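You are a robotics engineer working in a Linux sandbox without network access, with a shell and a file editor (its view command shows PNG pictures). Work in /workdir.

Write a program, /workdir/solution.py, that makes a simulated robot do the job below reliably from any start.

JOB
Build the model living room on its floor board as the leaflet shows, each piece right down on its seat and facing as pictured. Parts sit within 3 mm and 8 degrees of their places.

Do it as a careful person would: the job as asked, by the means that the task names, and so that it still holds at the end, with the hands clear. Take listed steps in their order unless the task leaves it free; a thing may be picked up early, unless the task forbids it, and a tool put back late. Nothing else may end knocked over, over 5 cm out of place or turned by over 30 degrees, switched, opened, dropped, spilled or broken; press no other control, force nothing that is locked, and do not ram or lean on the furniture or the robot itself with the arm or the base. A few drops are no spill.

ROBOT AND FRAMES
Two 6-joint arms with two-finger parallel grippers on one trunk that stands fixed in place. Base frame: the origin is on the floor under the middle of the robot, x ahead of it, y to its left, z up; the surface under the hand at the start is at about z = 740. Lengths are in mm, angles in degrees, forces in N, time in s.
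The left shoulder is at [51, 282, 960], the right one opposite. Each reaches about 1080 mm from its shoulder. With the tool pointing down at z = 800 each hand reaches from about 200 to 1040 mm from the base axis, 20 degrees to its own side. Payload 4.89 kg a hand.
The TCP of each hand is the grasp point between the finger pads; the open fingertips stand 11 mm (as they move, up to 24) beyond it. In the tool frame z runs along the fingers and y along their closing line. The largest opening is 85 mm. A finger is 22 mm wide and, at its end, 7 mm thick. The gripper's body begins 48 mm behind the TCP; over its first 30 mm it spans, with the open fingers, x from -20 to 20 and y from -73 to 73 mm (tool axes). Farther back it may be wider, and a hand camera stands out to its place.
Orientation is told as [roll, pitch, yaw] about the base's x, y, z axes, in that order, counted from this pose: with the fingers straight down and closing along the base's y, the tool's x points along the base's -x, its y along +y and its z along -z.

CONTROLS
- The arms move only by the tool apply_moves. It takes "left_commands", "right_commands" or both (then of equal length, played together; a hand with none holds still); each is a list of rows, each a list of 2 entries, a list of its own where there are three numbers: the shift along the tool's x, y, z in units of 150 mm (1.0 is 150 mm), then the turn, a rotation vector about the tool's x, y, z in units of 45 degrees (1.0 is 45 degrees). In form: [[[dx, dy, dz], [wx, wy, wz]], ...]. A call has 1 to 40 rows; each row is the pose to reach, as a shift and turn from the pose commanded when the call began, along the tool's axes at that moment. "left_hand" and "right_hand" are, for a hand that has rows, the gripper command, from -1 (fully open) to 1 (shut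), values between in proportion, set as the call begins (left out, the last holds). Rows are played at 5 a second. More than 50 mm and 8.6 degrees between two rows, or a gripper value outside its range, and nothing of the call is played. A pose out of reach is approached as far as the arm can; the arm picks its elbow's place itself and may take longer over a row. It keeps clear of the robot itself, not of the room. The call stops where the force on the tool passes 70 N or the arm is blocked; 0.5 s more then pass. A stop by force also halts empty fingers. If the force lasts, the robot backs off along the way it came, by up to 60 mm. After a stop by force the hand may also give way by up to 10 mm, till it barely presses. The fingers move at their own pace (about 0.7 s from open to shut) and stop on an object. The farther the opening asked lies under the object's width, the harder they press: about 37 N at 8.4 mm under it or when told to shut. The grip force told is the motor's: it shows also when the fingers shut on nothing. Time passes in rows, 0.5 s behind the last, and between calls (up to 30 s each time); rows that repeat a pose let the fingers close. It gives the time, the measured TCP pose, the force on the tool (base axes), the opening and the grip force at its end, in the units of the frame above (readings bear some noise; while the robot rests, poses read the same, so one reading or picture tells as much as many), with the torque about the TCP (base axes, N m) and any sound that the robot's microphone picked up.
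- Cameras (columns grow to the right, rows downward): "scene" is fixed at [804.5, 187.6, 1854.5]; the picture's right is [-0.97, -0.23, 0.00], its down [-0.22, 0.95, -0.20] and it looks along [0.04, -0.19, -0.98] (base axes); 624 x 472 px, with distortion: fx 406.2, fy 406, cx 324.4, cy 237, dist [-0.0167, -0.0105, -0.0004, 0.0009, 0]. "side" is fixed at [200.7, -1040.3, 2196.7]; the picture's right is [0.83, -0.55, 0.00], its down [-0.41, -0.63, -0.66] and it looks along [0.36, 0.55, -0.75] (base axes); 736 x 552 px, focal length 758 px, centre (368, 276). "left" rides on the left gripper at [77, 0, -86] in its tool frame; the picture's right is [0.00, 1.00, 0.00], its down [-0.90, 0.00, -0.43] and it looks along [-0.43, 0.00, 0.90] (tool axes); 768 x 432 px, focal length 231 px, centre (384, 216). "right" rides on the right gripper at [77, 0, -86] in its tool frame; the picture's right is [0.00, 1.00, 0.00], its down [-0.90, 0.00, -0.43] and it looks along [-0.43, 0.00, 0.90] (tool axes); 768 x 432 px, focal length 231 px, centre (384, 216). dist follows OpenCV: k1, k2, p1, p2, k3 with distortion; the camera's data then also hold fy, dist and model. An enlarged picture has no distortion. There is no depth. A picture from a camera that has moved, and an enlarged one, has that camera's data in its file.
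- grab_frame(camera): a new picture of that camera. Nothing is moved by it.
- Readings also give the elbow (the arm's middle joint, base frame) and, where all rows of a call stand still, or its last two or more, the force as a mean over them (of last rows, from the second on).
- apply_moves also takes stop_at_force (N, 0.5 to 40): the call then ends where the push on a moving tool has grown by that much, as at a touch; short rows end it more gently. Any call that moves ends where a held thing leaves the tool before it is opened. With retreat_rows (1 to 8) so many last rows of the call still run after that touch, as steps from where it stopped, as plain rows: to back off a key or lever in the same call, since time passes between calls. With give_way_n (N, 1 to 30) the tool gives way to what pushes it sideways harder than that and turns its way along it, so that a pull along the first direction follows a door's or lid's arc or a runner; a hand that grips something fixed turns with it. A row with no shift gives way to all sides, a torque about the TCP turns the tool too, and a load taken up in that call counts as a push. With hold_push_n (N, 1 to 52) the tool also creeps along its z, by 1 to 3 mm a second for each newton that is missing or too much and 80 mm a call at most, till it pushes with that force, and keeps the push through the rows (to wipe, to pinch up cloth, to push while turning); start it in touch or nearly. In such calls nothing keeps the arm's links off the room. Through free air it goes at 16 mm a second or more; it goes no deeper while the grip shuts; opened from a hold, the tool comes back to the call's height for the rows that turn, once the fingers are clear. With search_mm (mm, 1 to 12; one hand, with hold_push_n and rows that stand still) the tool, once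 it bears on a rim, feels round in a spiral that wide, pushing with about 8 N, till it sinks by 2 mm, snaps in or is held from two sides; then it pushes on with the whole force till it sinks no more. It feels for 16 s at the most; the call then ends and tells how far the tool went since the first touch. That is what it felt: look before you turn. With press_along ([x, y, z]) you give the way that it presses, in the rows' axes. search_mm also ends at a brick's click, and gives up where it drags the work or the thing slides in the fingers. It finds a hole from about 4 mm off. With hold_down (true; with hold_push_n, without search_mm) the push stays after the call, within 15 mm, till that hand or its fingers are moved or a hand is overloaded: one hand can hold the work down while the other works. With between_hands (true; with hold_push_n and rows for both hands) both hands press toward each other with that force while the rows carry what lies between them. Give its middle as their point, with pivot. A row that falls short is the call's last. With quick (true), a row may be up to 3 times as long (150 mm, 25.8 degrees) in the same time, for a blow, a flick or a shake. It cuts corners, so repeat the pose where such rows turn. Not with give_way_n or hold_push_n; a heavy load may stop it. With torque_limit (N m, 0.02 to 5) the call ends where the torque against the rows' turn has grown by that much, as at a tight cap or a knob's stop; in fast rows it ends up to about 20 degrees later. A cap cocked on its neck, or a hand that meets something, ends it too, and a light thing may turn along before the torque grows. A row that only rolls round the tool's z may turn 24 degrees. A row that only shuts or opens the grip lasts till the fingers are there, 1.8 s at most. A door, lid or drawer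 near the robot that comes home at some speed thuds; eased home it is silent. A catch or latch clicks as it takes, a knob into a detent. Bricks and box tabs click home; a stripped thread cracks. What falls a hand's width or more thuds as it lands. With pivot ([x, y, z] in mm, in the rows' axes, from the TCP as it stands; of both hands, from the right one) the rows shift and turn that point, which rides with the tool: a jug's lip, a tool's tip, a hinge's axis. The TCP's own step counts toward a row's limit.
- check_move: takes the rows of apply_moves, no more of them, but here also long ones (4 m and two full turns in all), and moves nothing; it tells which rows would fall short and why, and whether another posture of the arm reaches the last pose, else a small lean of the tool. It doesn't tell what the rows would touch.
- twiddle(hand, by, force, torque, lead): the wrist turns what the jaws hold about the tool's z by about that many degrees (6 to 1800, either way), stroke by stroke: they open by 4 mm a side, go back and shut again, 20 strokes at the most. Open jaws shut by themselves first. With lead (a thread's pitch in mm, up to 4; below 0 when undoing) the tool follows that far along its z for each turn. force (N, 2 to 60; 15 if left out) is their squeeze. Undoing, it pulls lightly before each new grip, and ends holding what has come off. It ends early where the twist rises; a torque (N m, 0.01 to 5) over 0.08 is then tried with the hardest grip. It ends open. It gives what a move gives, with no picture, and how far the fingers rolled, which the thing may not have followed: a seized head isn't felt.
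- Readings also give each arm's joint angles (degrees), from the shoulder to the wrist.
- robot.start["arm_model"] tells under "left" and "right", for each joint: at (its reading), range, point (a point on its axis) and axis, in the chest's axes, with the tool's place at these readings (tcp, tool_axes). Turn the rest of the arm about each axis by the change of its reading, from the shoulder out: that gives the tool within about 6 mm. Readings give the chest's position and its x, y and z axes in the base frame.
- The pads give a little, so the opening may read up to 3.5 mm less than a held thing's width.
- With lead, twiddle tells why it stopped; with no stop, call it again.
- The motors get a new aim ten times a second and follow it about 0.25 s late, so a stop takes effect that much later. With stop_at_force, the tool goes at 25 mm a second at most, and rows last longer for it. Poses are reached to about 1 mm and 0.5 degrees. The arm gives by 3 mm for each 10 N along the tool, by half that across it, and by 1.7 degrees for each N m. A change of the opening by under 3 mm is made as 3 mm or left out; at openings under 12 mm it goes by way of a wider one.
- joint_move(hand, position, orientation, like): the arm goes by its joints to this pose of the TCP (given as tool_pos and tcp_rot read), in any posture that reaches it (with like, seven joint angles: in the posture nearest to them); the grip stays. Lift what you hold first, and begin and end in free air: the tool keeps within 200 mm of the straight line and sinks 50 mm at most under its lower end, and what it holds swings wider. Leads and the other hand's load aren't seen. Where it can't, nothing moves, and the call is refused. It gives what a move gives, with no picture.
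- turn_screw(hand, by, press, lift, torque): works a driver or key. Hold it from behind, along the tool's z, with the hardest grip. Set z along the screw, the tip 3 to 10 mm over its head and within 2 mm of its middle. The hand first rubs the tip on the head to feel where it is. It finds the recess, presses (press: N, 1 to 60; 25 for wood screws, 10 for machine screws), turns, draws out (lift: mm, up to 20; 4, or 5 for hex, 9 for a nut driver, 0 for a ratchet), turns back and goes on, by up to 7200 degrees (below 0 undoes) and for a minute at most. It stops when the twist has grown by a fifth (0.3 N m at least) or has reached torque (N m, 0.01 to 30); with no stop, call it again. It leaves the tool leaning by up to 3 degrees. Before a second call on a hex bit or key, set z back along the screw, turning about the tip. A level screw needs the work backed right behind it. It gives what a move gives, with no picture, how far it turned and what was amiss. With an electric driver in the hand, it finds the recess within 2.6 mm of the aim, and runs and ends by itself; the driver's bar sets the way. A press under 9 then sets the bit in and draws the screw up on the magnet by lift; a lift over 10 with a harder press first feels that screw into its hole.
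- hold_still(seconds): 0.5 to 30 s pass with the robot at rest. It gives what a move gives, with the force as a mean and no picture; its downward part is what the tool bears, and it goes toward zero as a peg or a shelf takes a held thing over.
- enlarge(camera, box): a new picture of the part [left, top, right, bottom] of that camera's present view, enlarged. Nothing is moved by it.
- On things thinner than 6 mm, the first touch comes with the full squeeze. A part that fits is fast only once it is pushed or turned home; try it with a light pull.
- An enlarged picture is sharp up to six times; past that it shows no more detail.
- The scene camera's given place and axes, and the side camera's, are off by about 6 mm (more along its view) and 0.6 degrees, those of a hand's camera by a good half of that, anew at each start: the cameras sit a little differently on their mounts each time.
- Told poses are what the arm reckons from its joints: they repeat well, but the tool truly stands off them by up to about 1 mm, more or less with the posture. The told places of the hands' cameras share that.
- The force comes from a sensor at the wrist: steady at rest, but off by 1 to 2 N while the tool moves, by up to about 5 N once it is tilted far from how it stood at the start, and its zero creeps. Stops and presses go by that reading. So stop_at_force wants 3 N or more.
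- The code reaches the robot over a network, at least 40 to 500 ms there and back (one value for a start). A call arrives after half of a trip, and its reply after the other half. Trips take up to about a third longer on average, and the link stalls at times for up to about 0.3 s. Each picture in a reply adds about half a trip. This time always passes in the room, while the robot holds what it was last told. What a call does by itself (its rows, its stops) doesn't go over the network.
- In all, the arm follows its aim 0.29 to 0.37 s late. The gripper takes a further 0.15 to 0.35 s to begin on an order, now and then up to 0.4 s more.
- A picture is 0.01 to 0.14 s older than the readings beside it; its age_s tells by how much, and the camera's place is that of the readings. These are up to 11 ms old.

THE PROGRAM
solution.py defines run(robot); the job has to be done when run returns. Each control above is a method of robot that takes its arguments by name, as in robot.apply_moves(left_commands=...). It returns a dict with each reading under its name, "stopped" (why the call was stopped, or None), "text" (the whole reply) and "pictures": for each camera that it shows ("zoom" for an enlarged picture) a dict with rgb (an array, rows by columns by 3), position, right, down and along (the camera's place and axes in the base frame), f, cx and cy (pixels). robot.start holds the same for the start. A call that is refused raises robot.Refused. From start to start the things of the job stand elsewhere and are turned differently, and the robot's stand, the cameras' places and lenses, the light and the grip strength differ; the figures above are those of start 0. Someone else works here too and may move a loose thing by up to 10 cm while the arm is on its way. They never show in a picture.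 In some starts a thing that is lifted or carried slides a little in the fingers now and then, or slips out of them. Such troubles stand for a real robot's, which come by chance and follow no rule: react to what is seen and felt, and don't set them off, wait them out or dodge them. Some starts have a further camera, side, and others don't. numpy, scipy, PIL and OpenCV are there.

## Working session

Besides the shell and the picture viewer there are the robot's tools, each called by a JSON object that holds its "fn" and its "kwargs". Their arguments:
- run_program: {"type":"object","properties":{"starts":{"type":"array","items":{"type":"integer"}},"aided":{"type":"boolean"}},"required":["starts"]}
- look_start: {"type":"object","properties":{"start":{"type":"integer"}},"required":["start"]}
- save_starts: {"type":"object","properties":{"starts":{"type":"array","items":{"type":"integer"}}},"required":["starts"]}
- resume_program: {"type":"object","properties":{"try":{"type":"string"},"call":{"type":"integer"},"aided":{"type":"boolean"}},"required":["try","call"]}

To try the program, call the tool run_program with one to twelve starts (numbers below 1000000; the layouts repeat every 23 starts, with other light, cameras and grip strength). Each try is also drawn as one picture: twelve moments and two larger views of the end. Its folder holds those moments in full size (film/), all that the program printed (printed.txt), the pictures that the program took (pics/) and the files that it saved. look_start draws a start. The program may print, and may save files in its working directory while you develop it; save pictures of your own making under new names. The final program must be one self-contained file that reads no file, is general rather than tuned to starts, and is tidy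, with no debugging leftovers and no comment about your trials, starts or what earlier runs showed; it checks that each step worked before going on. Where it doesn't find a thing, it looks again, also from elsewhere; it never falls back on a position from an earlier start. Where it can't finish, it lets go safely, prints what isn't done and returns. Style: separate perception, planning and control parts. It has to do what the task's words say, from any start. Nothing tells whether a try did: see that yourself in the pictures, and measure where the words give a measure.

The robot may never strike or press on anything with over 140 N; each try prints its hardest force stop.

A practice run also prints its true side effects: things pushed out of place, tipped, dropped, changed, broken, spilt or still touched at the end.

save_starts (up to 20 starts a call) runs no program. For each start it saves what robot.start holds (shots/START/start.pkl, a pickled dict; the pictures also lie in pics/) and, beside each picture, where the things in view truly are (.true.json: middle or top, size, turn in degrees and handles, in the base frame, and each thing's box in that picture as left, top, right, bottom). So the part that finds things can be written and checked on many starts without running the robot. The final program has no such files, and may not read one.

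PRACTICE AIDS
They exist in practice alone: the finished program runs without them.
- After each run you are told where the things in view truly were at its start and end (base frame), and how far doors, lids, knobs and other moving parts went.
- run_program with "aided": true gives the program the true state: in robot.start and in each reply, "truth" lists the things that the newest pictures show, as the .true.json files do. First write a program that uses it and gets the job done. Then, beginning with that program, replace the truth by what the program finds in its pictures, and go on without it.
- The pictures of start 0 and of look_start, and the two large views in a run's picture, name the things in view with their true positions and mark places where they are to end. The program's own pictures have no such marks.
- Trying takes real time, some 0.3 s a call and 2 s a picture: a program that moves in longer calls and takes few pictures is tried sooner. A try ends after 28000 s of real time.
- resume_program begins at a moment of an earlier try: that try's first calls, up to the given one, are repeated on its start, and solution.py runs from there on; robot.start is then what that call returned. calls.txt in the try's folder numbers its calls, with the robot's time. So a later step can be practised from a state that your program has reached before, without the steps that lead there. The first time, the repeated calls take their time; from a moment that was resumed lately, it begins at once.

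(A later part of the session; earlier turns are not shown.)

```bash
cd /workdir && cat src/p3_robot.py src/p4a_view.py
```

```text
# ======================================================================================
# The robot's model
# ======================================================================================

HANDS = {"left": 1.0, "right": -1.0}
TOOL_DOWN = pose(axes=np.diag([-1.0, 1.0, -1.0]))
CAMERA_MOUNT = shift(76.85, 0, -85.8) @ turn(Y, -25.5) @ turn(Z, 90)
FULL_GAP = 85.0
UPPER_ARM, FOREARM, WRIST_OFFSET, WRIST_LINK, TOOL_LENGTH = 425.0, 392.0, 134.0, 100.0, 242.0
JOINT_RANGE = np.array([(-60, 60), (-60, 108), (0, 155), (-60, 267), (14, 166), (-172, 172)])

Posture = namedtuple("Posture", "joints slack links")


def shoulder(hand):
    return np.array([60.0, 420.0 * HANDS[hand], 960.0])


def nearer_hand(point):
    return "left" if point[1] > 0 else "right"


def solve_arm(hand, tools):
    """Inverse kinematics, elbow up, for one tool pose or an array of them.

    slack is how much farther the arm could stretch; links are points from elbow to wrist.
    """
    side = HANDS[hand]
    tool_x, tool_z = tools[..., :3, 0], tools[..., :3, 2]
    wrist = tools[..., :3, 3] - TOOL_LENGTH * tool_z - shoulder(hand)
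    radius = np.maximum(np.hypot(wrist[..., 0], wrist[..., 1]), WRIST_OFFSET)
    pan = np.arctan2(wrist[..., 1], wrist[..., 0]) + np.arcsin(side * WRIST_OFFSET / radius)
    ahead = np.stack([np.cos(pan), np.sin(pan), 0 * pan], axis=-1)
    across = np.cross(Z, ahead)
    link = unit(np.cross(tool_z, across))
    end = wrist - WRIST_LINK * link
    out, up = np.vecdot(end, ahead), end[..., 2]
    span = np.hypot(out, up)
    elbow = np.arccos(np.clip(
        (span ** 2 - UPPER_ARM ** 2 - FOREARM ** 2) / (2 * UPPER_ARM * FOREARM), -1, 1))
    lift = np.arctan2(out, up) - np.arctan2(FOREARM * np.sin(elbow),
                                            UPPER_ARM + FOREARM * np.cos(elbow))
    joints = [-side * pan, lift, elbow,
              lift + elbow + np.arctan2(link[..., 2], np.vecdot(link, ahead)),
              np.pi / 2 + side * np.arcsin(np.clip(np.vecdot(tool_z, across), -1, 1)),
              -side * np.arctan2(np.vecdot(np.cross(tool_x, link), tool_z),
                                 -np.vecdot(link, tool_x))]
    bend = UPPER_ARM * (np.sin(lift)[..., None] * ahead + np.cos(lift)[..., None] * Z)
    links = np.stack([bend, end + side * WRIST_OFFSET * across, end, wrist], axis=-2)
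    return Posture(np.degrees(np.stack(joints, axis=-1)), UPPER_ARM + FOREARM - span,
                   links + shoulder(hand))


def tool_at(hand, joints):
    """Forward kinematics."""
    side = HANDS[hand]
    pan, lift, elbow, pitch, bend, roll = joints
    return (pose(shoulder(hand)) @ turn(Z, -side * pan) @ turn(Y, lift) @ shift(z=UPPER_ARM)
            @ turn(Y, elbow) @ shift(0, -side * WRIST_OFFSET, FOREARM) @ turn(Y, -pitch)
            @ shift(WRIST_LINK) @ turn(X, side * (bend - 90)) @ TOOL_DOWN
            @ turn(Z, -side * roll) @ shift(z=TOOL_LENGTH))


def in_reach(posture, slack=0.8):
    inside = (posture.joints >= JOINT_RANGE[:, 0]) & (posture.joints <= JOINT_RANGE[:, 1])
    return inside.all(axis=-1) & (posture.slack >= slack)


def fingertip(gap):
    """How far the fingertips stand beyond the TCP: they swing on a parallelogram."""
    return np.sqrt(57.15 ** 2 - (gap / 2 - 5) ** 2) - 32.5


def hand_boxes(gap, wider=None):
    """The hand as boxes (low, high) in the tool frame, swept from one opening to a wider one."""
    wider = gap if wider is None else wider
    inner, outer, tip, back = gap / 2, wider / 2, fingertip(gap), fingertip(wider)
    finger = np.array([[(-11, inner, back - 40), (11, outer + 7, tip)],
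                       [(-8, inner + 7, back - 40), (8, outer + 14, tip - 7)],
                       [(-18, inner + 2, back - 60), (18, outer + 32, tip - 39)],
                       [(-20, inner / 2, -95), (20, 70, tip - 58)]])
    other = finger[:, ::-1] * [-1, -1, 1]
    other[..., 2] = finger[..., 2]
    body = [[(-20, -38, -95), (20, 38, -63)], [(-40, -40, -292), (40, 40, -93)],
            [(-58, -18, -126), (-20, 18, -82)], [(35, -6, -128), (70, 6, -100)],
            [(62, -16, -120), (101, 16, -80)]]
    return np.concatenate([finger, other, body])


@functools.cache
def hand_solids(gap):
    """The fingers and the palm in the tool frame, as the hand's own camera sees them."""
    tip, solids = fingertip(gap), [block(42, 76, (-95, -63))]
    for side in (-1, 1):
        face = side * gap / 2
        knuckle, heel = (face + side * 8.2, tip - 45), (face + side * 26, tip - 51)
        solids += [block(22, (face, face + side * 7), (tip - 38, tip)),
                   block(15, (face + side * 6, face + side * 14), (tip - 42, tip - 6))]
        for ends, width in (((knuckle, (side * 13.2, -77)), 19.5), ((knuckle, heel), 11),
                            ((heel, (side * 61, tip - 94)), 15)):
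            pins = [rod((-width, y, z), (width, y, z), 6.5).corners for y, z in ends]
            solids.append(Solid(np.vstack(pins)))
    return solids



OPEN_PADS = Part("finger pads", [block(22, (side * a, side * b), (-26.5, 11))
                                 for side in (-1, 1) for a, b in ((42.7, 44.25), (44.25, 49.35))])

# ======================================================================================
# Perception: pictures
# ======================================================================================

# Rows: brightness (played down, as it follows the shading), red-green and yellow-blue.
OPPONENT = np.array([[0.17, 0.17, 0.17], [1.0, -1.0, 0.0], [0.5, 0.5, -1.0]], np.float32)


def told_pose(picture):
    """The camera's pose as given with a picture."""
    axes = np.stack([picture["right"], picture["down"], picture["along"]], axis=1)
    left, _, right = np.linalg.svd(axes)
    return pose(picture["position"], left @ right)


def sample(image, pixels):
    """The image's values at pixel positions, interpolated."""
    count = pixels.size // 2
    at = np.zeros((count // 256 + 1, 256, 2), np.float32)
    at.reshape(-1, 2)[:count] = pixels.reshape(-1, 2) - 0.5
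    values = cv2.remap(image, at, None, cv2.INTER_LINEAR, borderMode=cv2.BORDER_REPLICATE)
    return values.reshape(at.size // 2, -1)[:count].reshape(pixels.shape[:-1] + image.shape[2:])


def lens_matrix(picture):
    return np.array([[picture["f"], 0, picture["cx"] - 0.5],
                     [0, picture.get("fy", picture["f"]), picture["cy"] - 0.5], [0, 0, 1]])


def mosaic(whole, tiles, scale):
    """One large picture without distortion from a whole view and enlarged parts of it."""
    out = {key: scale * whole[key] for key in ("f", "cx", "cy")}
    size = tuple(int(scale * n) for n in whole["rgb"].shape[1::-1])
    maps = cv2.initUndistortRectifyMap(lens_matrix(whole), np.array(whole.get("dist", [0.0] * 5)),
                                       None, lens_matrix(out), size, cv2.CV_32FC1)
    ground = cv2.remap(np.float32(whole["rgb"]), *maps, cv2.INTER_CUBIC).clip(0)
    total, weights = 1e-3 * ground, np.full(ground.shape[:2], 1e-3, np.float32)
    for tile in tiles:
        warp = (lens_matrix(out) @ np.linalg.inv(lens_matrix(tile)))[:2]
        fades = [np.clip(np.minimum(np.arange(n), np.arange(n)[::-1]) / 20, 0, 1)
                 for n in tile["rgb"].shape[:2]]
        weight = cv2.warpAffine(np.float32(np.outer(*fades)), warp, size)
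        rgb = cv2.warpAffine(np.float32(tile["rgb"]), warp, size)
        gain = np.median((ground[weight > 0.9] + 1) / (rgb[weight > 0.9] + 1), axis=0)
        total += rgb * gain * weight[..., None]
        weights += weight
    return dict(out, rgb=total / weights[..., None])


def hidden_by(bodies, eye, points):
    """Which points lie behind any of the (solids, pose) bodies."""
    hidden = np.zeros(len(points), bool)
    rays = unit(points - eye)
    for solids, frame in bodies:
        back = inverse(frame)
        middles = apply(frame, [solid.middle for solid in solids]) - eye
        nearest = np.sum(middles ** 2, axis=1) - (rays @ middles.T).max(axis=0, initial=0) ** 2
        for solid, miss in zip(solids, nearest):
            if miss < (solid.radius + 2) ** 2:
                hidden |= solid.hides(apply(back, eye), apply(back, points), grown=0.8)
    return hidden


class View:
    """A picture with its camera's pose and the parts of the robot that block the sight."""

    def __init__(self, picture, camera, screens=()):
        self.rgb = np.asarray(picture["rgb"], np.float32)
        self.focal, self.centre = picture["f"], np.array([picture["cx"], picture["cy"]])
        self.size = np.array(self.rgb.shape[1::-1])
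        self.camera, self.screens = camera, list(screens)
        self._smooth, self._slopes, self._likeness = {}, {}, {}

    @property
    def eye(self):
        return self.camera[:3, 3]

    def moved_to(self, camera):
        """The same picture, as if taken from another pose and with nothing in the way."""
        return View(dict(rgb=self.rgb, f=self.focal, cx=self.centre[0], cy=self.centre[1]), camera)

    def balance(self, table_points):
        """Scales the colours so that the table, seen at most of these points, is grey 100."""
        if len(table_points) < 60:
            return
        pixels = self.project(table_points)
        colours = np.log(sample(cv2.blur(self.rgb, (5, 5)), pixels) + 1)
        light = colours.mean(axis=1)
        tints = colours - light[:, None]
        plain = np.abs(tints).max(axis=1) <= max(0.13, np.percentile(np.abs(tints).max(axis=1), 30))
        cast = np.median(tints[plain], axis=0)
        bare = 1 / (1 + (np.linalg.norm(tints - cast, axis=1) / 0.03) ** 4)
        low, high = pixels.min(axis=0), pixels.max(axis=0) + 1

        def terms(at):
            u, v = np.moveaxis(np.clip(2 * (at - low) / (high - low) - 1, -1, 1), -1, 0)
            return np.stack([u ** 0, u, v, u * u, u * v, v * v], axis=-1)

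        rows, level = terms(pixels), np.median(light[plain])
        shape = np.zeros(6)
        for scale in (0.4, 0.2, 0.1, 0.1):
            weighted = rows.T * bare / (1 + ((light - level - rows @ shape) / scale) ** 2) ** 2
            shape = np.linalg.solve(weighted @ rows + np.eye(6), weighted @ (light - level))
        grid = np.dstack(np.meshgrid(*[(np.arange(32) + 0.5) * n / 32 for n in self.size]))
        gain = 100 * np.exp(-(level + np.clip(terms(grid) @ shape, -0.5, 0.4))[..., None] - cast)
        self.rgb = self.rgb * cv2.resize(gain.astype(np.float32), tuple(self.size))
        self._smooth, self._slopes, self._likeness = {}, {}, {}

    def project(self, points, offsets=None):
        """The points' pixels; with offsets, one row of them for each offset."""
        local = np.moveaxis((points - self.eye) @ self.camera[:3, :3], -1, 0)
        if offsets is not None:
            local = np.float32(local[:, None]) + np.float32(offsets @ self.camera[:3, :3]).T[..., None]
        scale = float(self.focal) / np.maximum(local[2], 1.0)
        return np.stack([local[k] * scale + float(self.centre[k]) for k in (0, 1)], axis=-1)

    def pixel_size(self, points):
        return np.maximum((points - self.eye) @ self.camera[:3, 2], 1.0) / self.focal

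    def rays(self, pixels):
        """Directions in the camera's own axes, one unit long along its view."""
        return np.c_[(pixels - self.centre) / self.focal, np.ones(len(pixels))]

    def on_level(self, pixels, height):
        rays = self.rays(pixels) @ self.camera[:3, :3].T
        return self.eye + rays * (height - self.eye[2]) / np.minimum(rays[:, 2:], -1e-3)

    def contains(self, points, border=3):
        pixels = self.project(points)
        return ((pixels > border) & (pixels < self.size - border)).all(axis=-1)

    def sees(self, points, others=()):
        """Which points are in the picture and not behind the robot or the other bodies."""
        return self.contains(points) & ~hidden_by([*self.screens, *others], self.eye, points)

    def smooth(self, blur):
        if blur not in self._smooth:
            self._smooth[blur] = cv2.GaussianBlur(self.rgb @ OPPONENT.T, (0, 0), blur)
        return self._smooth[blur]

    def slopes(self, blur):
        """Edge directions as doubled angles, with a length near 1 at any distinct edge."""
        if blur not in self._slopes:
            image = cv2.GaussianBlur(np.log(self.rgb + 25) @ OPPONENT.T, (0, 0), blur)
            du, dv = (cv2.Sobel(image, cv2.CV_32F, *order, scale=blur / 8)
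                      for order in ((1, 0), (0, 1)))
            uu, vv, uv = (du * du).sum(2), (dv * dv).sum(2), (du * dv).sum(2)
            width = 2 * int(np.ceil(2 * blur)) + 1
            peak = cv2.dilate(uu + vv, np.ones((width, width), np.uint8))
            scale = np.sqrt((uu + vv + 1e-4) * (peak + 1e-4))
            self._slopes[blur] = np.dstack([uu - vv, 2 * uv]) / scale[..., None]
        return self._slopes[blur]

    def likeness(self, paint):
        """How much each pixel looks like a paint, from 0 to 1."""
        if paint not in self._likeness:
            bright, red, yellow = cv2.split(self.smooth(1.0))
            bright = bright / OPPONENT[0].sum() + 8
            self._likeness[paint] = PAINTS[paint].likeness(bright, red / bright, yellow / bright)
        return self._likeness[paint]


# ======================================================================================
# Perception: fitting a part's model to pictures
# ======================================================================================

Fit = namedtuple("Fit", "pose support seen")


def outline(part, frame, view, spacing, others=()):
    """Points on the part's visible contours and creases and their directions, in its frame."""
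    points, directions = part.outline(apply(inverse(frame), view.eye), spacing)
    seen = view.sees(apply(frame, points), others)
    return points[seen], directions[seen]


def picture_normals(view, points, directions):
    pixels = view.project(points)
    run = unit(view.project(points + 0.5 * directions) - pixels)
    return pixels, np.stack([-run[..., 1], run[..., 0]], axis=-1)


def nearest_edges(view, pixels, normals, reach):
    """How many pixels along each normal the likeliest edge lies, and how distinct it is."""
    stride = max(0.5, reach / 12)
    steps = np.arange(-np.ceil(reach / stride) - 2, np.ceil(reach / stride) + 3) * stride
    lines = pixels[:, None] + steps[:, None] * normals[:, None]
    sideways = (normals[:, ::-1] * [1, -1])[:, None]
    image = view.smooth(0.8 if stride < 1 else 1.5)
    profile = sum(sample(image, lines + k * sideways) for k in (-2, 0, 2)) / 3
    slope = np.linalg.norm(profile[:, 2:] - profile[:, :-2], axis=2) / (2 * stride)
    before, middle, after = slope[:, :-2], slope[:, 1:-1], slope[:, 2:]
    steps = steps[2:-2]
    merit = middle * ((middle >= before) & (middle > after)) * np.exp(-1.5 * (steps / reach) ** 2)
    best = (np.arange(len(pixels)), merit.argmax(axis=1))
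    bend = np.maximum(2 * middle[best] - before[best] - after[best], 1e-6)
    offsets = steps[best[1]] + stride * np.clip((after[best] - before[best]) / (2 * bend), -1, 1)
    strength = middle[best] * (merit[best] > 0)
    return offsets, strength ** 2 / (strength ** 2 + 1.2 ** 2)


def edge_equations(view, points, directions, pivot, reach):
    """Per point: how a small motion about the pivot moves it across its edge, the way (mm) to
    the edge in the picture, that edge's distinctness, and the size of a pixel there."""
    pixels, normals = picture_normals(view, points, directions)
    size = view.pixel_size(points)
    offsets, distinct = nearest_edges(view, pixels, normals, max(2.5, reach / np.median(size)))
    depthwise = -np.vecdot(normals, view.rays(pixels)[:, :2])
    across = np.c_[normals, depthwise] @ view.camera[:3, :3].T
    rows = np.c_[across, np.radians(np.cross(points - pivot, across))]
    return rows, offsets * size, distinct, size


def fit_part(part, start, views, spread, axes=np.eye(3), reach=3.0, others=(), pivot=None):
    """Moves the model till its edges lie on the pictures' edges.

    spread tells how far the pose may be off along and about the given axes. In the result,
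    support is the share of the outline that lies on edges and seen is the outline's length.
    """
    basis = np.kron(np.eye(2), axes) * spread
    hinge = part.middle if pivot is None else apply(inverse(start), pivot)
    pivot, state, frame = apply(start, hinge), np.zeros(6), start
    spacing = np.clip(part.radius / 30, 0.8, 2.5)
    for stage in (reach, reach / 2, min(reach / 3, 0.8)):
        outlines = [(view, *outline(part, frame, view, spacing, others)) for view in views]
        outlines = [entry for entry in outlines if len(entry[1]) >= 10]
        if not outlines:
            return Fit(frame, 0.0, 0.0)
        for _ in range(3):
            equations = [edge_equations(view, apply(frame, points), directions @ frame[:3, :3].T,
                                        apply(frame, hinge), stage)
                         for view, points, directions in outlines]
            rows, offsets, distinct, size = (np.concatenate(e) for e in zip(*equations))
            rows, noise = rows @ basis, 0.1 + 0.4 * size
            step = np.zeros(6)
            for scale in (stage, stage / 2, stage / 4):
                misfit = (offsets - rows @ step) / np.maximum(noise, scale)
                weight = distinct / (1 + misfit ** 2) ** 2 * spacing / (12 * noise ** 2)
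                step = np.linalg.solve((rows.T * weight) @ rows + np.eye(6),
                                       (rows.T * weight) @ offsets - state)
            state += step
            frame = motion(basis @ state, pivot) @ start
    on_edge = (np.abs(offsets - rows @ step) < 0.3 + 0.7 * size) & (distinct > 0.25)
    return Fit(frame, on_edge.mean(), spacing * len(on_edge))



# ======================================================================================
# Perception: looking for a part
# ======================================================================================

Sighting = namedtuple("Sighting", "pose quality share")
UNSEEN = Sighting(None, 0.0, 0.0)
CONVINCING = 0.36


def thinned(count, *arrays):
    keep = np.linspace(0, len(arrays[0]) - 1, min(count, len(arrays[0]))).astype(int)
    return [array[keep] for array in arrays]


def facing_skin(part, eye):
    """Points on the part's surface that face the eye, and their paints."""
    facing = np.vecdot(unit(eye - part.skin), part.skin_normals) > 0.2
    facing[facing] = part.shows(eye, part.skin[facing])
    return part.skin[facing], part.skin_paints[facing]


@functools.cache
def aspect(part, direction):
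    """A few outline and surface points of the part as it shows from a rough direction."""
    eye = part.middle + 700 * unit(direction)
    return (*thinned(80, *part.outline(eye, part.radius / 16)), *thinned(36, *facing_skin(part, eye)))


def colour_match(view, pixels, paints):
    return sum(sample(view.likeness(paint), pixels[..., paints == paint, :]).sum(axis=-1)
               for paint in set(paints)) / max(len(paints), 1)


def resemblance(part, frame, offsets, view, play, screened=False):
    """For each offset of the pose, how well edges (within some play) and colours match."""
    eye = apply(inverse(frame), view.eye)
    points, directions, skin, paints = aspect(part, tuple(np.round(7 * unit(eye - part.middle))))
    points, skin = apply(frame, points), apply(frame, skin)
    u, v = picture_normals(view, points, directions @ frame[:3, :3].T)[1].T
    wanted = np.c_[u * u - v * v, 2 * u * v]
    if screened:
        wanted *= view.sees(points)[:, None]
    blur = 2.0 ** np.clip(np.round(np.log2(play / view.pixel_size(frame[:3, 3]))), 0, 3)
    slopes = sample(view.slopes(blur), view.project(points, offsets))
    edges = np.einsum("npk,pk->np", slopes, np.float32(wanted)).clip(0).mean(axis=1)
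    return edges * (0.15 + colour_match(view, view.project(skin, offsets), paints))


def lattice(radius, step, axes=(X, Y)):
    steps = np.arange(-(radius // step), radius // step + 1) * step
    return np.array(list(itertools.product(steps, repeat=len(axes)))) @ np.array(axes)


def best_nearby(part, frames, offsets, view, play, screened=False):
    """The best of the poses, each tried at all offsets, with its score."""
    scores = np.array([resemblance(part, frame, offsets, view, play, screened) for frame in frames])
    frame, offset = np.unravel_index(scores.argmax(), scores.shape)
    return pose(offsets[offset]) @ frames[frame], scores.max()


def judge(part, fit, view, others=()):
    """How well edges and colours bear a fit out, and how much of the part is in sight."""
    skin, paints = facing_skin(part, apply(inverse(fit.pose), view.eye))
    skin = apply(fit.pose, skin)
    seen = view.sees(skin, others)
    colour = colour_match(view, view.project(skin[seen]), paints[seen])
    return Sighting(fit.pose, fit.support * colour, seen.sum() / max(len(seen), 1))


def settle(part, guess, view, others=(), reach=4.0):
    """Fits a part that rests on something level."""
    spread = (reach, reach, 0.3, 0.05, 0.05, 0.05 if part.spins(guess) else 6)
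    return judge(part, fit_part(part, guess, [view], spread, reach=reach, others=others), view, others)


def rough_places(part, rest, view, ground, others):
    """The likeliest poses, best first, of a part that rests in one way on the ground points."""
    core = apply(rest, max(part.solids, key=lambda solid: solid.volume).middle)
    rest, cores = shift(*-core[:2]) @ rest, ground + core[2] * Z
    pixels = view.project(cores, np.array([0 * X, X, -X, Y, -Y]) * part.size.min() / 4)
    like = sample(np.max([view.likeness(paint) for paint in part.paints], axis=0), pixels)
    like = np.mean(like > 0.6, axis=0) > 0.5
    like[like] = view.sees(cores[like], others)
    spots = ground[like]
    patches = np.floor(spots[:, :2] / 120) @ [1000, 1]
    sweep = 1 if part.spins(rest) else 360 / part.turns if upright(rest) else 360
    headings = np.arange(0, sweep, np.clip(330 / part.radius, 2, 12))
    if part is LEAFLET:
        headings = headings[np.abs(headings - 270) < 45]
    turned, found = np.array([turn(Z, angle) @ rest for angle in headings]), []
    for patch_number in np.unique(patches):
        cells = spots[patches == patch_number]
        if len(cells) > part.radius / 12:
            centre, play = cells.mean(axis=0), max(2, part.radius / 40)
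            found.append(best_nearby(part, pose(centre) @ turned, cells - centre, view, play))
    return sorted(found, key=lambda place: -place[1])


def search(part, rests, view, ground, others=()):
    """The best sighting of a part that rests somewhere on the ground points."""
    places = [place for rest in rests for place in rough_places(part, rest, view, ground, others)]
    places.sort(key=lambda place: -place[1])
    sightings = []
    for frame, score in places[:4 + len(rests)]:
        if score > 0.6 * places[0][1]:
            middle, step = apply(frame, part.middle), np.clip(100 / part.radius, 1, 4)
            frames = [turn(Z, k * step, middle) @ frame for k in range(-3, 4)]
            frame = best_nearby(part, frames, lattice(6 + part.radius / 20, 1.5), view, 1.2)[0]
            sightings.append(settle(part, frame, view, others))
    return max((sighting for sighting in sightings if sighting.share > 0.4),
               key=lambda sighting: sighting.quality * sighting.share ** 0.3, default=UNSEEN)


def right_way_round(part, frame, views, others=()):
    """Of the half turns of a boxy part, the one whose marks the pictures bear out best."""
    def evidence(candidate):
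        total = 0.0
        for view in views:
            points, directions = outline(part, candidate, view, 1.0, others)
            on_mark = np.min([mark.distance(points) for mark in part.marks], axis=0) < 0.02
            if on_mark.sum() >= 8:
                _, offsets, distinct, size = edge_equations(
                    view, apply(candidate, points[on_mark]),
                    directions[on_mark] @ candidate[:3, :3].T, np.zeros(3), 1.2)
                total += np.sum(((np.abs(offsets) < 0.5 + 0.5 * size) & (distinct > 0.5)) - 0.4)
        return total

    if not part.marks:
        return frame
    centre = part.solids[0].middle
    return max([frame] + [frame @ turn(axis, 180, centre) for axis in (Z, X, Y)], key=evidence)


def find_near(part, guess, view, others=(), radius=9.0):
    """The sighting of a resting part that is thought to be close to a pose."""
    middle, step = apply(guess, part.middle), np.clip(100 / part.radius, 1, 4)
    angles = np.arange(-3, 4) * step
    if part.turns > 2 and upright(guess):
        angles = np.arange(-180, 180, 15) / part.turns
    frames = [guess] if part.spins(guess) else [turn(Z, a, middle) @ guess for a in angles]
    nearby = best_nearby(part, frames, lattice(radius, 1.5), view, 1.2)[0]
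    return max((settle(part, start, view, others, 2.5) for start in (guess, nearby)),
               key=lambda sighting: sighting.quality)


def find_held(part, guess, pinch, view, others=()):
    """The fit of a part that is held at the pinch frame and may have slid between the pads."""
    def fit_from(start):
        return fit_part(part, start, [view], (1.2, 0.5, 1.2, 1.2, 3, 1.5), pinch[:3, :3], 3.0,
                        others, pinch[:3, 3])

    fit = fit_from(guess)
    if fit.support < 0.8:
        step = np.clip(150 / part.radius, 1, 4)
        frames = [turn(pinch[:3, 1], k * step, pinch[:3, 3]) @ guess for k in range(-12, 13)]
        offsets = lattice(18, 2, (pinch[:3, 0], pinch[:3, 2]))
        slid = fit_from(best_nearby(part, frames, offsets, view, 1.5, screened=True)[0])
        fit = max(fit, fit_from(fit.pose), slid, key=lambda other: other.support)
    return fit
```

```bash
cd /workdir && cat src/p4b_room.py src/p6_control.py src/p7_job.py
```

```text
# ======================================================================================
# Perception: the room and the cameras
# ======================================================================================

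TABLE_HEIGHT = 740.0
TABLE_AROUND_BOARD = np.array([400.0, 580.0])


class Piece:
    """One thing in the room: its pose (None: not known) and the seat that it has been put on."""

    def __init__(self, part):
        self.part, self.pose, self.seat = part, None, None

    @property
    def middle(self):
        return apply(self.pose, self.part.middle)

    @property
    def corners(self):
        return apply(self.pose, self.part.hull.corners)


class Room:
    """What is known of the board, the leaflet and the pieces."""

    def __init__(self):
        self.board, self.leaflet = Piece(BOARD), Piece(LEAFLET)
        self.pieces = [Piece(seat.part) for step in STEPS for seat in step]

    @property
    def table(self):
        return TABLE_HEIGHT if self.board.pose is None else self.board.pose[2, 3]

    def things(self, but=None):
        return [thing for thing in (self.board, self.leaflet, *self.pieces)
                if thing.pose is not None and thing is not but]

    def blinds(self, but=None):
        """The bodies that may hide a thing, lowered a little so as not to hide what is on them."""
        return [(thing.part.solids, shift(z=-1.5) @ thing.pose) for thing in self.things(but)]

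    def over_board(self, points, margin=0.0):
        local = apply(inverse(self.board.pose), points)[..., :2]
        return (np.abs(local) < BOARD.size[:2] / 2 + margin).all(axis=-1)

    def ground(self, step):
        """Points all over the table and the board's floor."""
        centre = (800, 0, self.table) if self.board.pose is None else self.board.pose[:3, 3]
        points = lattice(TABLE_AROUND_BOARD.max(), step)
        points = points[(np.abs(points[:, :2]) <= TABLE_AROUND_BOARD).all(axis=1)] + centre
        if self.board.pose is not None:
            points[self.over_board(points), 2] += BOARD_HEIGHT
        return points

    def bare_table(self, view):
        points = self.ground(18)
        points = points[points[:, 2] < self.table + 1]
        return points[view.sees(points, self.blinds())]

    def on_seat(self, seat):
        return next((piece for piece in self.pieces if piece.seat is seat), None)

    def seat_pose(self, seat):
        return next(thing.pose for thing in self.things() if thing.part is seat.on) @ seat.pose


def nearest_like(part, target, frame):
    """Of the poses that are as good as the target, the one that is turned most like the frame."""
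    local = target[:3, :3].T @ frame[:3, :3]
    angle = heading((local[0, 0] + local[1, 1], local[1, 0] - local[0, 1]))
    if part.turns:
        angle = np.round(angle * part.turns / 360) * 360 / part.turns
    return target @ turn(Z, angle)


def fit_board(room, view, radius):
    """The board's pose as it shows in a view whose camera may be off by some radius."""
    frames = [turn(Z, angle, room.board.middle) @ room.board.pose for angle in (-1.5, 0, 1.5)]
    offsets = np.vstack([lattice(radius, 3) + k * radius / 3 * Z for k in range(-2, 3)])
    frame = best_nearby(BOARD, frames, offsets, view, 3.0, screened=True)[0]
    for reach in (7.0, 2.5):
        fit = fit_part(BOARD, frame, [view], (6, 6, 6, 0.5, 0.5, 1), reach=reach,
                       others=room.blinds(room.board))
        frame = fit.pose
    return fit


def board_correction(room, view):
    """The small shift that takes things from where a hand's view shows them to the board's frame."""
    fit = fit_part(BOARD, room.board.pose, [view], (0.7, 0.7, 0.7, 0.01, 0.01, 0.01), reach=2.5,
                   others=room.blinds(room.board))
    trusted = fit.support > 0.5 and fit.seen > 150
    return room.board.pose @ inverse(fit.pose) if trusted else np.eye(4)


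class Eyes:
    """Takes pictures and makes views of them, with the errors of the cameras taken out."""

    def __init__(self, robot, room):
        self.robot, self.room = robot, room
        self.lenses = robot.start["pictures"]
        self.mount_error = {camera: np.eye(4) for camera in self.lenses}
        self.arm_error = {hand: np.zeros(3) for hand in HANDS}

    def enlarged(self, camera, box):
        return self.robot.enlarge(camera=camera, box=[float(n) for n in box])["pictures"]["zoom"]

    def overview(self, camera):
        """A sharp view of the whole table from a fixed camera."""
        whole = self.robot.grab_frame(camera=camera)["pictures"][camera]
        place = told_pose(whole) @ self.mount_error[camera]
        rough = View(whole, place)
        pixels = rough.project(self.room.ground(40) + 40 * Z).clip(0, rough.size)
        low, high, size = pixels.min(axis=0), pixels.max(axis=0), rough.size / 2.7
        counts = np.ceil((high - low - 0.06 * size) / (0.94 * size)).astype(int).clip(1)
        corners = [np.linspace(low[k], high[k] - size[k], counts[k]).clip(0, rough.size[k] - size[k])
                   for k in (0, 1)]
        tiles = [self.enlarged(camera, np.r_[at, at + size]) for at in itertools.product(*corners)]
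        view = View(mosaic(whole, tiles, 2.5), place)
        view.balance(self.room.bare_table(view))
        return view

    def align(self, camera, view):
        """Corrects a fixed camera's pose by how the board shows in its view."""
        fit = fit_board(self.room, view, 30)
        if fit.support > 0.5:
            true = self.room.board.pose @ inverse(fit.pose) @ view.camera
            self.mount_error[camera] = self.mount_error[camera] @ inverse(view.camera) @ true
            view.camera = true

    def from_hand(self, arm, picture):
        told = pose(self.arm_error[arm.hand]) @ told_pose(picture)
        arm.stands_at(told @ inverse(CAMERA_MOUNT))
        return View(picture, told @ self.mount_error[arm.hand],
                    [(hand_solids(round(arm.gap)), arm.tool)])

    def middling(self, arm):
        """The middle of a hand camera's view, with the fingertips in it."""
        size = np.array(self.lenses[arm.hand]["rgb"].shape[1::-1])
        return self.from_hand(arm, self.enlarged(arm.hand, np.r_[0.18 * size, 0.82 * size]))

    def wide(self, arm):
        view = self.from_hand(arm, self.robot.grab_frame(camera=arm.hand)["pictures"][arm.hand])
        view.balance(self.room.bare_table(view))
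        return view

    def close(self, arm, wide, points, margin):
        """The part of a hand camera's wide view that shows the points and a margin, enlarged."""
        pixels = wide.project(points, margin * np.vstack([np.eye(3), -np.eye(3)]))
        pixels = pixels.reshape(-1, 2).clip(0, wide.size)
        low, high = pixels.min(axis=0), pixels.max(axis=0)
        half = wide.size * np.clip(((high - low) / wide.size).max(), 0.25, 1) / 2
        if half[0] > 0.4 * wide.size[0]:
            return wide
        middle = np.clip((low + high) / 2, half, wide.size - half)
        view = self.from_hand(arm, self.enlarged(arm.hand, np.r_[middle - half, middle + half]))
        grid = (lattice(0.45, 0.05)[:, :2] + 0.5) * view.size
        in_wide = (grid - view.centre) * wide.focal / view.focal + wide.centre
        view.rgb *= np.median((sample(wide.rgb, in_wide) + 1) / (sample(view.rgb, grid) + 1), axis=0)
        return view

    def calibrate(self, shots):
        """Finds the errors of the hands' cameras, and the board, from (hand, view, board fit)s."""
        corners = lattice(100, 100) + BOARD_HEIGHT * Z
        start, hands = self.room.board.pose, list(HANDS)
        pinned = {}

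        def unpack(values):
            return ({hand: motion(values[6 * k:6 * k + 6]) for k, hand in enumerate(hands)},
                    {hand: HANDS[hand] * values[12:15] / 2 for hand in hands},
                    start @ pose(values[15:18]) @ turn(Z, values[18]))

        def misfit(values):
            mounts, arms, board = unpack(values)
            rows = [values[:15] * np.r_[np.tile([0.1, 0.1, 0.05, 1, 1, 1], 2), [0.2] * 3]]
            for hand, view, fit in shots:
                camera = pose(arms[hand]) @ view.camera @ mounts[hand]
                rows.append(apply(camera @ inverse(view.camera) @ fit.pose - board, corners).ravel())
            rows += [6 * apply(CAMERA_MOUNT @ mounts[hand], tcp) for hand, tcp in pinned.items()]
            return np.concatenate(rows)

        values = least_squares(misfit, np.zeros(19), loss="soft_l1").x
        for hand, error in unpack(values)[0].items():
            mount = CAMERA_MOUNT @ error
            views = [view.moved_to(mount) for owner, view, _ in shots if owner == hand]
            pads = max((fit_part(OPEN_PADS, shift(z=z), views, (2, 2, 3, 0.02, 0.02, 0.02), reach=2)
                        for z in (0, -2.5, 2.5, -5, 5)), key=lambda fit: fit.support)
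            if pads.support > 0.55:
                pinned[hand] = apply(inverse(mount), pads.pose[:3, 3])
        mounts, self.arm_error, self.room.board.pose = unpack(least_squares(misfit, values).x)
        self.mount_error.update(mounts)


def recheck(room, view, pieces):
    """Forgets the pieces that a view should show and doesn't, and corrects the loose ones."""
    for piece in pieces:
        if piece.pose is None or not view.contains(piece.corners).all():
            continue
        others = room.blinds(piece)
        sighting = settle(piece.part, piece.pose, view, others)
        if sighting.share < 0.7:
            continue
        if sighting.quality < CONVINCING and piece.seat is None:
            sighting = find_near(piece.part, piece.pose, view, others)
        if sighting.quality < 0.6 * CONVINCING:
            piece.pose = piece.seat = None
        elif piece.seat is None and sighting.quality > CONVINCING:
            piece.pose = level(piece.pose, sighting.pose)


def level(resting, frame):
    """The frame's place and heading, with the height and lean of a resting pose."""
    angle = turn_between(resting, frame)[2]
    return pose((frame - resting)[:3, 3] * [1, 1, 0]) @ turn(Z, angle, resting[:3, 3]) @ resting


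def find_lost(room, view, ground=None):
    """Searches a view for the pieces whose places aren't known, the large ones first."""
    ground = room.ground(3) if ground is None else ground
    ground = ground[view.contains(ground)]
    for any_way_up, enough in ((False, 0.62), (True, CONVINCING)):
        for piece in sorted(room.pieces, key=lambda piece: -piece.part.radius):
            if piece.pose is None:
                part, others = piece.part, room.blinds()
                rests = part.rests()
                best = search(part, rests[:1], view, ground, others)
                if any_way_up:
                    fallen = search(part, rests[1:], view, ground, others)
                    best = fallen if fallen.quality > best.quality + 0.1 else best
                if best.quality > enough:
                    piece.pose = best.pose


# ======================================================================================
# Control
# ======================================================================================

class Setback(Exception):
    """A step didn't go as planned."""


class Arm:
    """One arm: its readings, what it holds, and its moves."""

    def __init__(self, robot, hand):
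        self.robot, self.hand = robot, hand
        self.bias, self.load = np.zeros(6), None
        self.home = shift(420, 480 * HANDS[hand], 1050) @ TOOL_DOWN
        self.note(robot.start)

    def note(self, reply):
        def reading(name):
            return reply[f"{self.hand}_{name}"]

        axes = Rotation.from_euler("xyz", reading("tcp_rot"), degrees=True).as_matrix()
        self.told = pose(reading("tool_pos"), axes) @ TOOL_DOWN
        self.gap, self.force = reading("finger_gap"), np.array(reading("contact_force"))

    def stands_at(self, tool):
        """Takes note of where the tool really is at the present readings."""
        self.bias = np.r_[(tool - self.told)[:3, 3], turn_between(self.told, tool)]

    @property
    def tool(self):
        return motion(self.bias, self.told[:3, 3]) @ self.told

    def follow(self, path, gap=None, **options):
        """Moves through the poses; tells why the robot stopped short, if it did."""
        if gap is not None:
            options[f"{self.hand}_hand"] = float(np.clip(1 - 2 * gap / FULL_GAP, -1, 1))
        for first in range(0, len(path), 40):
            steps = inverse(self.tool) @ np.array(path[first:first + 40])
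            rows = [[(step[:3, 3] / 150).tolist(), (turn_between(np.eye(4), step) / 45).tolist()]
                    for step in steps]
            reply = self.robot.apply_moves(**{f"{self.hand}_commands": rows}, **options)
            self.note(reply)
            if reply["stopped"]:
                return reply["stopped"]
        return None

    def through(self, *poses, step=25.0, **options):
        """Moves in straight lines and comes to rest."""
        path = [row for a, b in itertools.pairwise([self.tool, *poses]) for row in line(a, b, step, 5)]
        return self.follow(path + path[-1:], **options)

    def set_gap(self, gap):
        self.follow([self.tool] * 3, gap)


class Worker:
    """Looks at, picks up and puts down single pieces."""

    def __init__(self, robot):
        self.room = Room()
        self.eyes = Eyes(robot, self.room)
        self.arms = {hand: Arm(robot, hand) for hand in HANDS}

    # ---- Getting about

    def go(self, arm, goal, gap=None):
        terrain = Terrain(self.room, arm.load and arm.load.piece)
        path = route(arm.hand, arm.tool, goal, arm.gap, gap or arm.gap, arm.load, terrain)
        if path is None:
            raise Setback("there is no clear way")
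        stopped = arm.follow(path + path[-1:], gap)
        if stopped:
            raise Setback(stopped)

    def park(self, arm):
        if np.linalg.norm((arm.tool - arm.home)[:3, 3]) > 20:
            self.go(arm, arm.home, FULL_GAP)

    def use(self, hand):
        """The arm, with the other one out of its way."""
        for other in self.arms.values():
            if other.hand != hand:
                self.park(other)
        return self.arms[hand]

    def back_off(self, arm, distance=45.0):
        """Draws the empty hand back along its fingers and on till it is in the open."""
        arm.through(stand_off(arm.hand, arm.tool, arm.gap, Terrain(self.room), distance))

    # ---- Looking

    def find_board(self):
        room = self.room
        for arm in self.arms.values():
            self.park(arm)
        for camera in self.fixed_cameras():
            view = self.eyes.overview(camera)
            board = search(BOARD, [np.eye(4)], view, room.ground(8))
            if board.quality > CONVINCING:
                room.board.pose = board.pose
                behind = lattice(240, 8) + board.pose[:3, 3] + 300 * X
                room.leaflet.pose = search(LEAFLET, [np.eye(4)], view, behind, room.blinds()).pose
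                return camera, view
        raise Setback("the floor board isn't to be seen")

    def fixed_cameras(self):
        return [camera for camera in ("scene", "side") if camera in self.eyes.lenses]

    def get_bearings(self):
        """Finds the board, calibrates the cameras on it, and finds the pieces."""
        room, shots = self.room, []
        camera, overview = self.find_board()
        first_guess = room.board.pose
        for hand, side in HANDS.items():
            arm = self.use(hand)
            for azimuth, lean, spin in ((0, 22, 0), (85, 38, 20), (10, 28, 165)):
                self.go(arm, aimed(room.board.middle + (-20, 30, 0), -side * azimuth, lean,
                                   -side * spin, 290, 8), FULL_GAP)
                view = self.eyes.middling(arm)
                shots.append((hand, view, fit_board(room, view, 27)))
        shots = [shot for shot in shots if shot[2].support > 0.5]
        if any(sum(shot[0] == hand for shot in shots) < 2 for hand in HANDS):
            raise Setback("the hands' cameras don't show the board")
        self.eyes.calibrate(shots)
        if room.leaflet.pose is not None:
            room.leaflet.pose = room.board.pose @ inverse(first_guess) @ room.leaflet.pose
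        self.eyes.align(camera, overview)
        find_lost(room, overview)

    def survey(self):
        """Checks all pieces from the fixed cameras and looks for the lost ones."""
        for arm in self.arms.values():
            self.park(arm)
        for number, camera in enumerate(self.fixed_cameras()):
            view = self.eyes.overview(camera)
            if number == 0:
                recheck(self.room, view, self.room.pieces)
            else:
                self.eyes.align(camera, view)
            find_lost(self.room, view)
            if all(piece.pose is not None for piece in self.room.pieces):
                return

    def hunt(self, piece):
        """Looks for a lost piece, at last with the hands' cameras from several places."""
        self.survey()
        for (hand, side), aside, azimuth in itertools.product(HANDS.items(), (330, 60), (0, 50)):
            if piece.pose is None:
                arm = self.use(hand)
                self.go(arm, aimed(self.room.board.middle + side * aside * Y, -side * azimuth,
                                   30, 0, 420), FULL_GAP)
                find_lost(self.room, self.eyes.wide(arm))
        if piece.pose is None:
            raise Setback("it isn't to be seen")

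    def look_at(self, piece):
        """Goes to where a hand's camera sees a piece well; gives a wide and a close view."""
        arm = self.use(nearer_hand(piece.middle))
        azimuths = [heading(piece.middle - shoulder(arm.hand))]
        if piece.part.marks:
            azimuths = [heading(side * piece.pose[:3, 1]) for side in (1, -1)]
        place = next(viewpoints(arm.hand, arm.tool, piece, self.room, azimuths), None)
        if place is None:
            raise Setback("there is no place to see it from")
        self.go(arm, place, FULL_GAP)
        wide = self.eyes.wide(arm)
        return wide, self.eyes.close(arm, wide, piece.corners, 20)

    def inspect(self, piece):
        """Measures a loose piece and its neighbours from close by."""
        room, part = self.room, piece.part
        wide, close = self.look_at(piece)
        around = piece.middle
        recheck(room, wide, [other for other in room.things(piece) if other in room.pieces
                             and other.seat is None and np.linalg.norm(other.middle - around) < 220])
        sighting = find_near(part, piece.pose, close, room.blinds(piece))
        piece.pose = None if sighting.quality < CONVINCING else right_way_round(
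            part, level(piece.pose, sighting.pose), [close], room.blinds(piece))
        if piece.pose is None:
            raise Setback("it isn't where it was")

    def measure_load(self, arm, exactly):
        """The held piece's pose as the hand's camera shows it; exactly: taken against the board."""
        piece, others = arm.load.piece, self.room.blinds(arm.load.piece)
        wide = self.eyes.wide(arm)
        fit = find_held(piece.part, arm.tool @ arm.load.pose, arm.tool @ shift(z=10), wide, others)
        piece.pose = fit.pose
        if exactly:
            close = self.eyes.close(arm, wide, piece.corners, 6)
            fit = find_held(piece.part, fit.pose, arm.tool @ shift(z=10), close, others)
            piece.pose = fit.pose
        if fit.support < 0.45:
            raise Setback("it doesn't show between the fingers")
        arm.load = Load(piece, inverse(arm.tool) @ fit.pose)
        if exactly:
            arm.stands_at(board_correction(self.room, wide) @ arm.tool)
        return arm.tool @ arm.load.pose

    # ---- Handling

    def pick_up(self, arm, piece, move):
        room, part = self.room, piece.part
        ready = stand_off(arm.hand, move.take, move.opening, Terrain(room), 30)
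        self.go(arm, ready, move.opening)
        close = self.eyes.close(arm, self.eyes.wide(arm), piece.corners, 12)
        sighting = find_near(part, piece.pose, close, room.blinds(piece), 4.5)
        drift = level(piece.pose, sighting.pose) @ inverse(piece.pose)
        if (sighting.quality < 0.8 * CONVINCING
                or np.linalg.norm(apply(drift, piece.middle) - piece.middle) > 4):
            piece.pose = None
            raise Setback("it has been moved")
        take = pose(apply(drift, move.take[:3, 3]), move.take[:3, :3])
        if arm.through(drawn_in(arm.hand, take @ inverse(move.take) @ ready, 1),
                       drawn_in(arm.hand, take, 1), step=5, stop_at_force=5):
            arm.through(ready)
            raise Setback("the fingers met something on their way to it")
        for gap in np.arange(move.opening - 18, move.width + 3, -5):
            arm.set_gap(gap)
        arm.set_gap(0)
        if not -5 < arm.gap - move.width < 4:
            arm.set_gap(move.opening)
            arm.through(ready)
            piece.pose = None
            raise Setback("the fingers didn't shut on it")
        arm.load = Load(piece, inverse(move.grasp))
        stopped = arm.through(drawn_in(arm.hand, shift(z=HOVER) @ arm.tool, 2), step=9)
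        if stopped:
            raise Setback(stopped)
        self.measure_load(arm, False)

    def over(self, arm, target, height):
        """The tool pose that holds the load at a height over its target."""
        return shift(z=height) @ target @ inverse(arm.load.pose)

    def line_up(self, arm, target):
        """Brings the load over its target till the pictures agree; gives the target as aimed at."""
        part = arm.load.piece.part
        self.go(arm, drawn_in(arm.hand, self.over(arm, target, HOVER), 2))
        for _ in range(3):
            held = self.measure_load(arm, True)
            target = within_reach(arm.hand, arm.load, nearest_like(part, target, held))
            if target is None:
                raise Setback("it can't be put down as it is held")
            hover = self.over(arm, target, HOVER)
            if np.linalg.norm((hover - arm.tool)[:3, 3]) < 4 and angle_between(hover, arm.tool) < 3:
                break
            arm.through(hover)
        return target

    def lower(self, arm, target, force):
        """Lowers the load till it bears; tells how high over its target it stopped."""
        stopped = arm.through(self.over(arm, target, 12), self.over(arm, target, -8), step=2,
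                              stop_at_force=force)
        if not self.holds(arm):
            raise Setback(stopped or "it slipped out")
        return (arm.tool @ arm.load.pose - target)[2, 3]

    def holds(self, arm):
        low, high = straddle(arm.load.piece.part, inverse(arm.load.pose))
        return arm.gap > 6

    def put_down(self, arm, move, on_seat):
        piece = arm.load.piece
        target = self.line_up(arm, move.target)
        self.lower(arm, target, 12 if on_seat else 4)
        self.let_go(arm, move.release)
        piece.pose = target
        self.back_off(arm)

    def let_go(self, arm, opening):
        arm.load.piece.pose, arm.load = arm.tool @ arm.load.pose, None
        arm.set_gap(opening)

    def check_seated(self, piece, seat, wide, close):
        """Whether the views show a piece right down on its seat."""
        room, part = self.room, piece.part
        place = nearest_like(part, room.seat_pose(seat), piece.pose)
        piece.pose = place
        correction = board_correction(room, wide)
        fit = fit_part(part, inverse(correction) @ place, [close], (1, 1, 1, 1, 1, 2),
                       others=room.blinds(piece))
        found = correction @ fit.pose
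        place = nearest_like(part, place, found)
        off = np.linalg.norm((found - place)[:3, 3])
        return fit.support > 0.5 and off < 2.0 and angle_between(found, place) < 5


# ======================================================================================
# The job
# ======================================================================================

ATTEMPTS = 2


def attempt(worker, seat, number):
    """Brings a piece one move nearer to sitting on a seat."""
    room = worker.room
    loose = [piece for piece in room.pieces if piece.part is seat.part and piece.seat is None]
    loose.sort(key=lambda piece: np.inf if piece.pose is None else piece.pose[0, 3])
    piece = loose[0]
    if piece.pose is None:
        worker.hunt(piece)
    for _ in range(4):
        worker.inspect(piece)
        move, final = plan(piece, room.seat_pose(seat), room)
        if move is None:
            raise Setback("there is no way to grip it")
        arm = worker.use(move.hand)
        worker.pick_up(arm, piece, move)
        worker.put_down(arm, move, final)
        if final:
            wide = worker.eyes.wide(arm)
            worker.check_seated(piece, seat, wide, worker.eyes.close(arm, wide, piece.corners, 10))
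            piece.seat = seat
            return


def recover(worker):
    for arm in worker.arms.values():
        if arm.load:
            piece = arm.load.piece
            worker.let_go(arm, FULL_GAP)
            piece.pose = None
            worker.back_off(arm)


def run(robot):
    worker = Worker(robot)
    worker.get_bearings()
    for step in STEPS:
        for seat in step:
            for number in range(ATTEMPTS):
                if worker.room.on_seat(seat) is None:
                    try:
                        attempt(worker, seat, number)
                    except Setback as setback:
                        print(f"{seat.part.name}: {setback}")
                        recover(worker)
```

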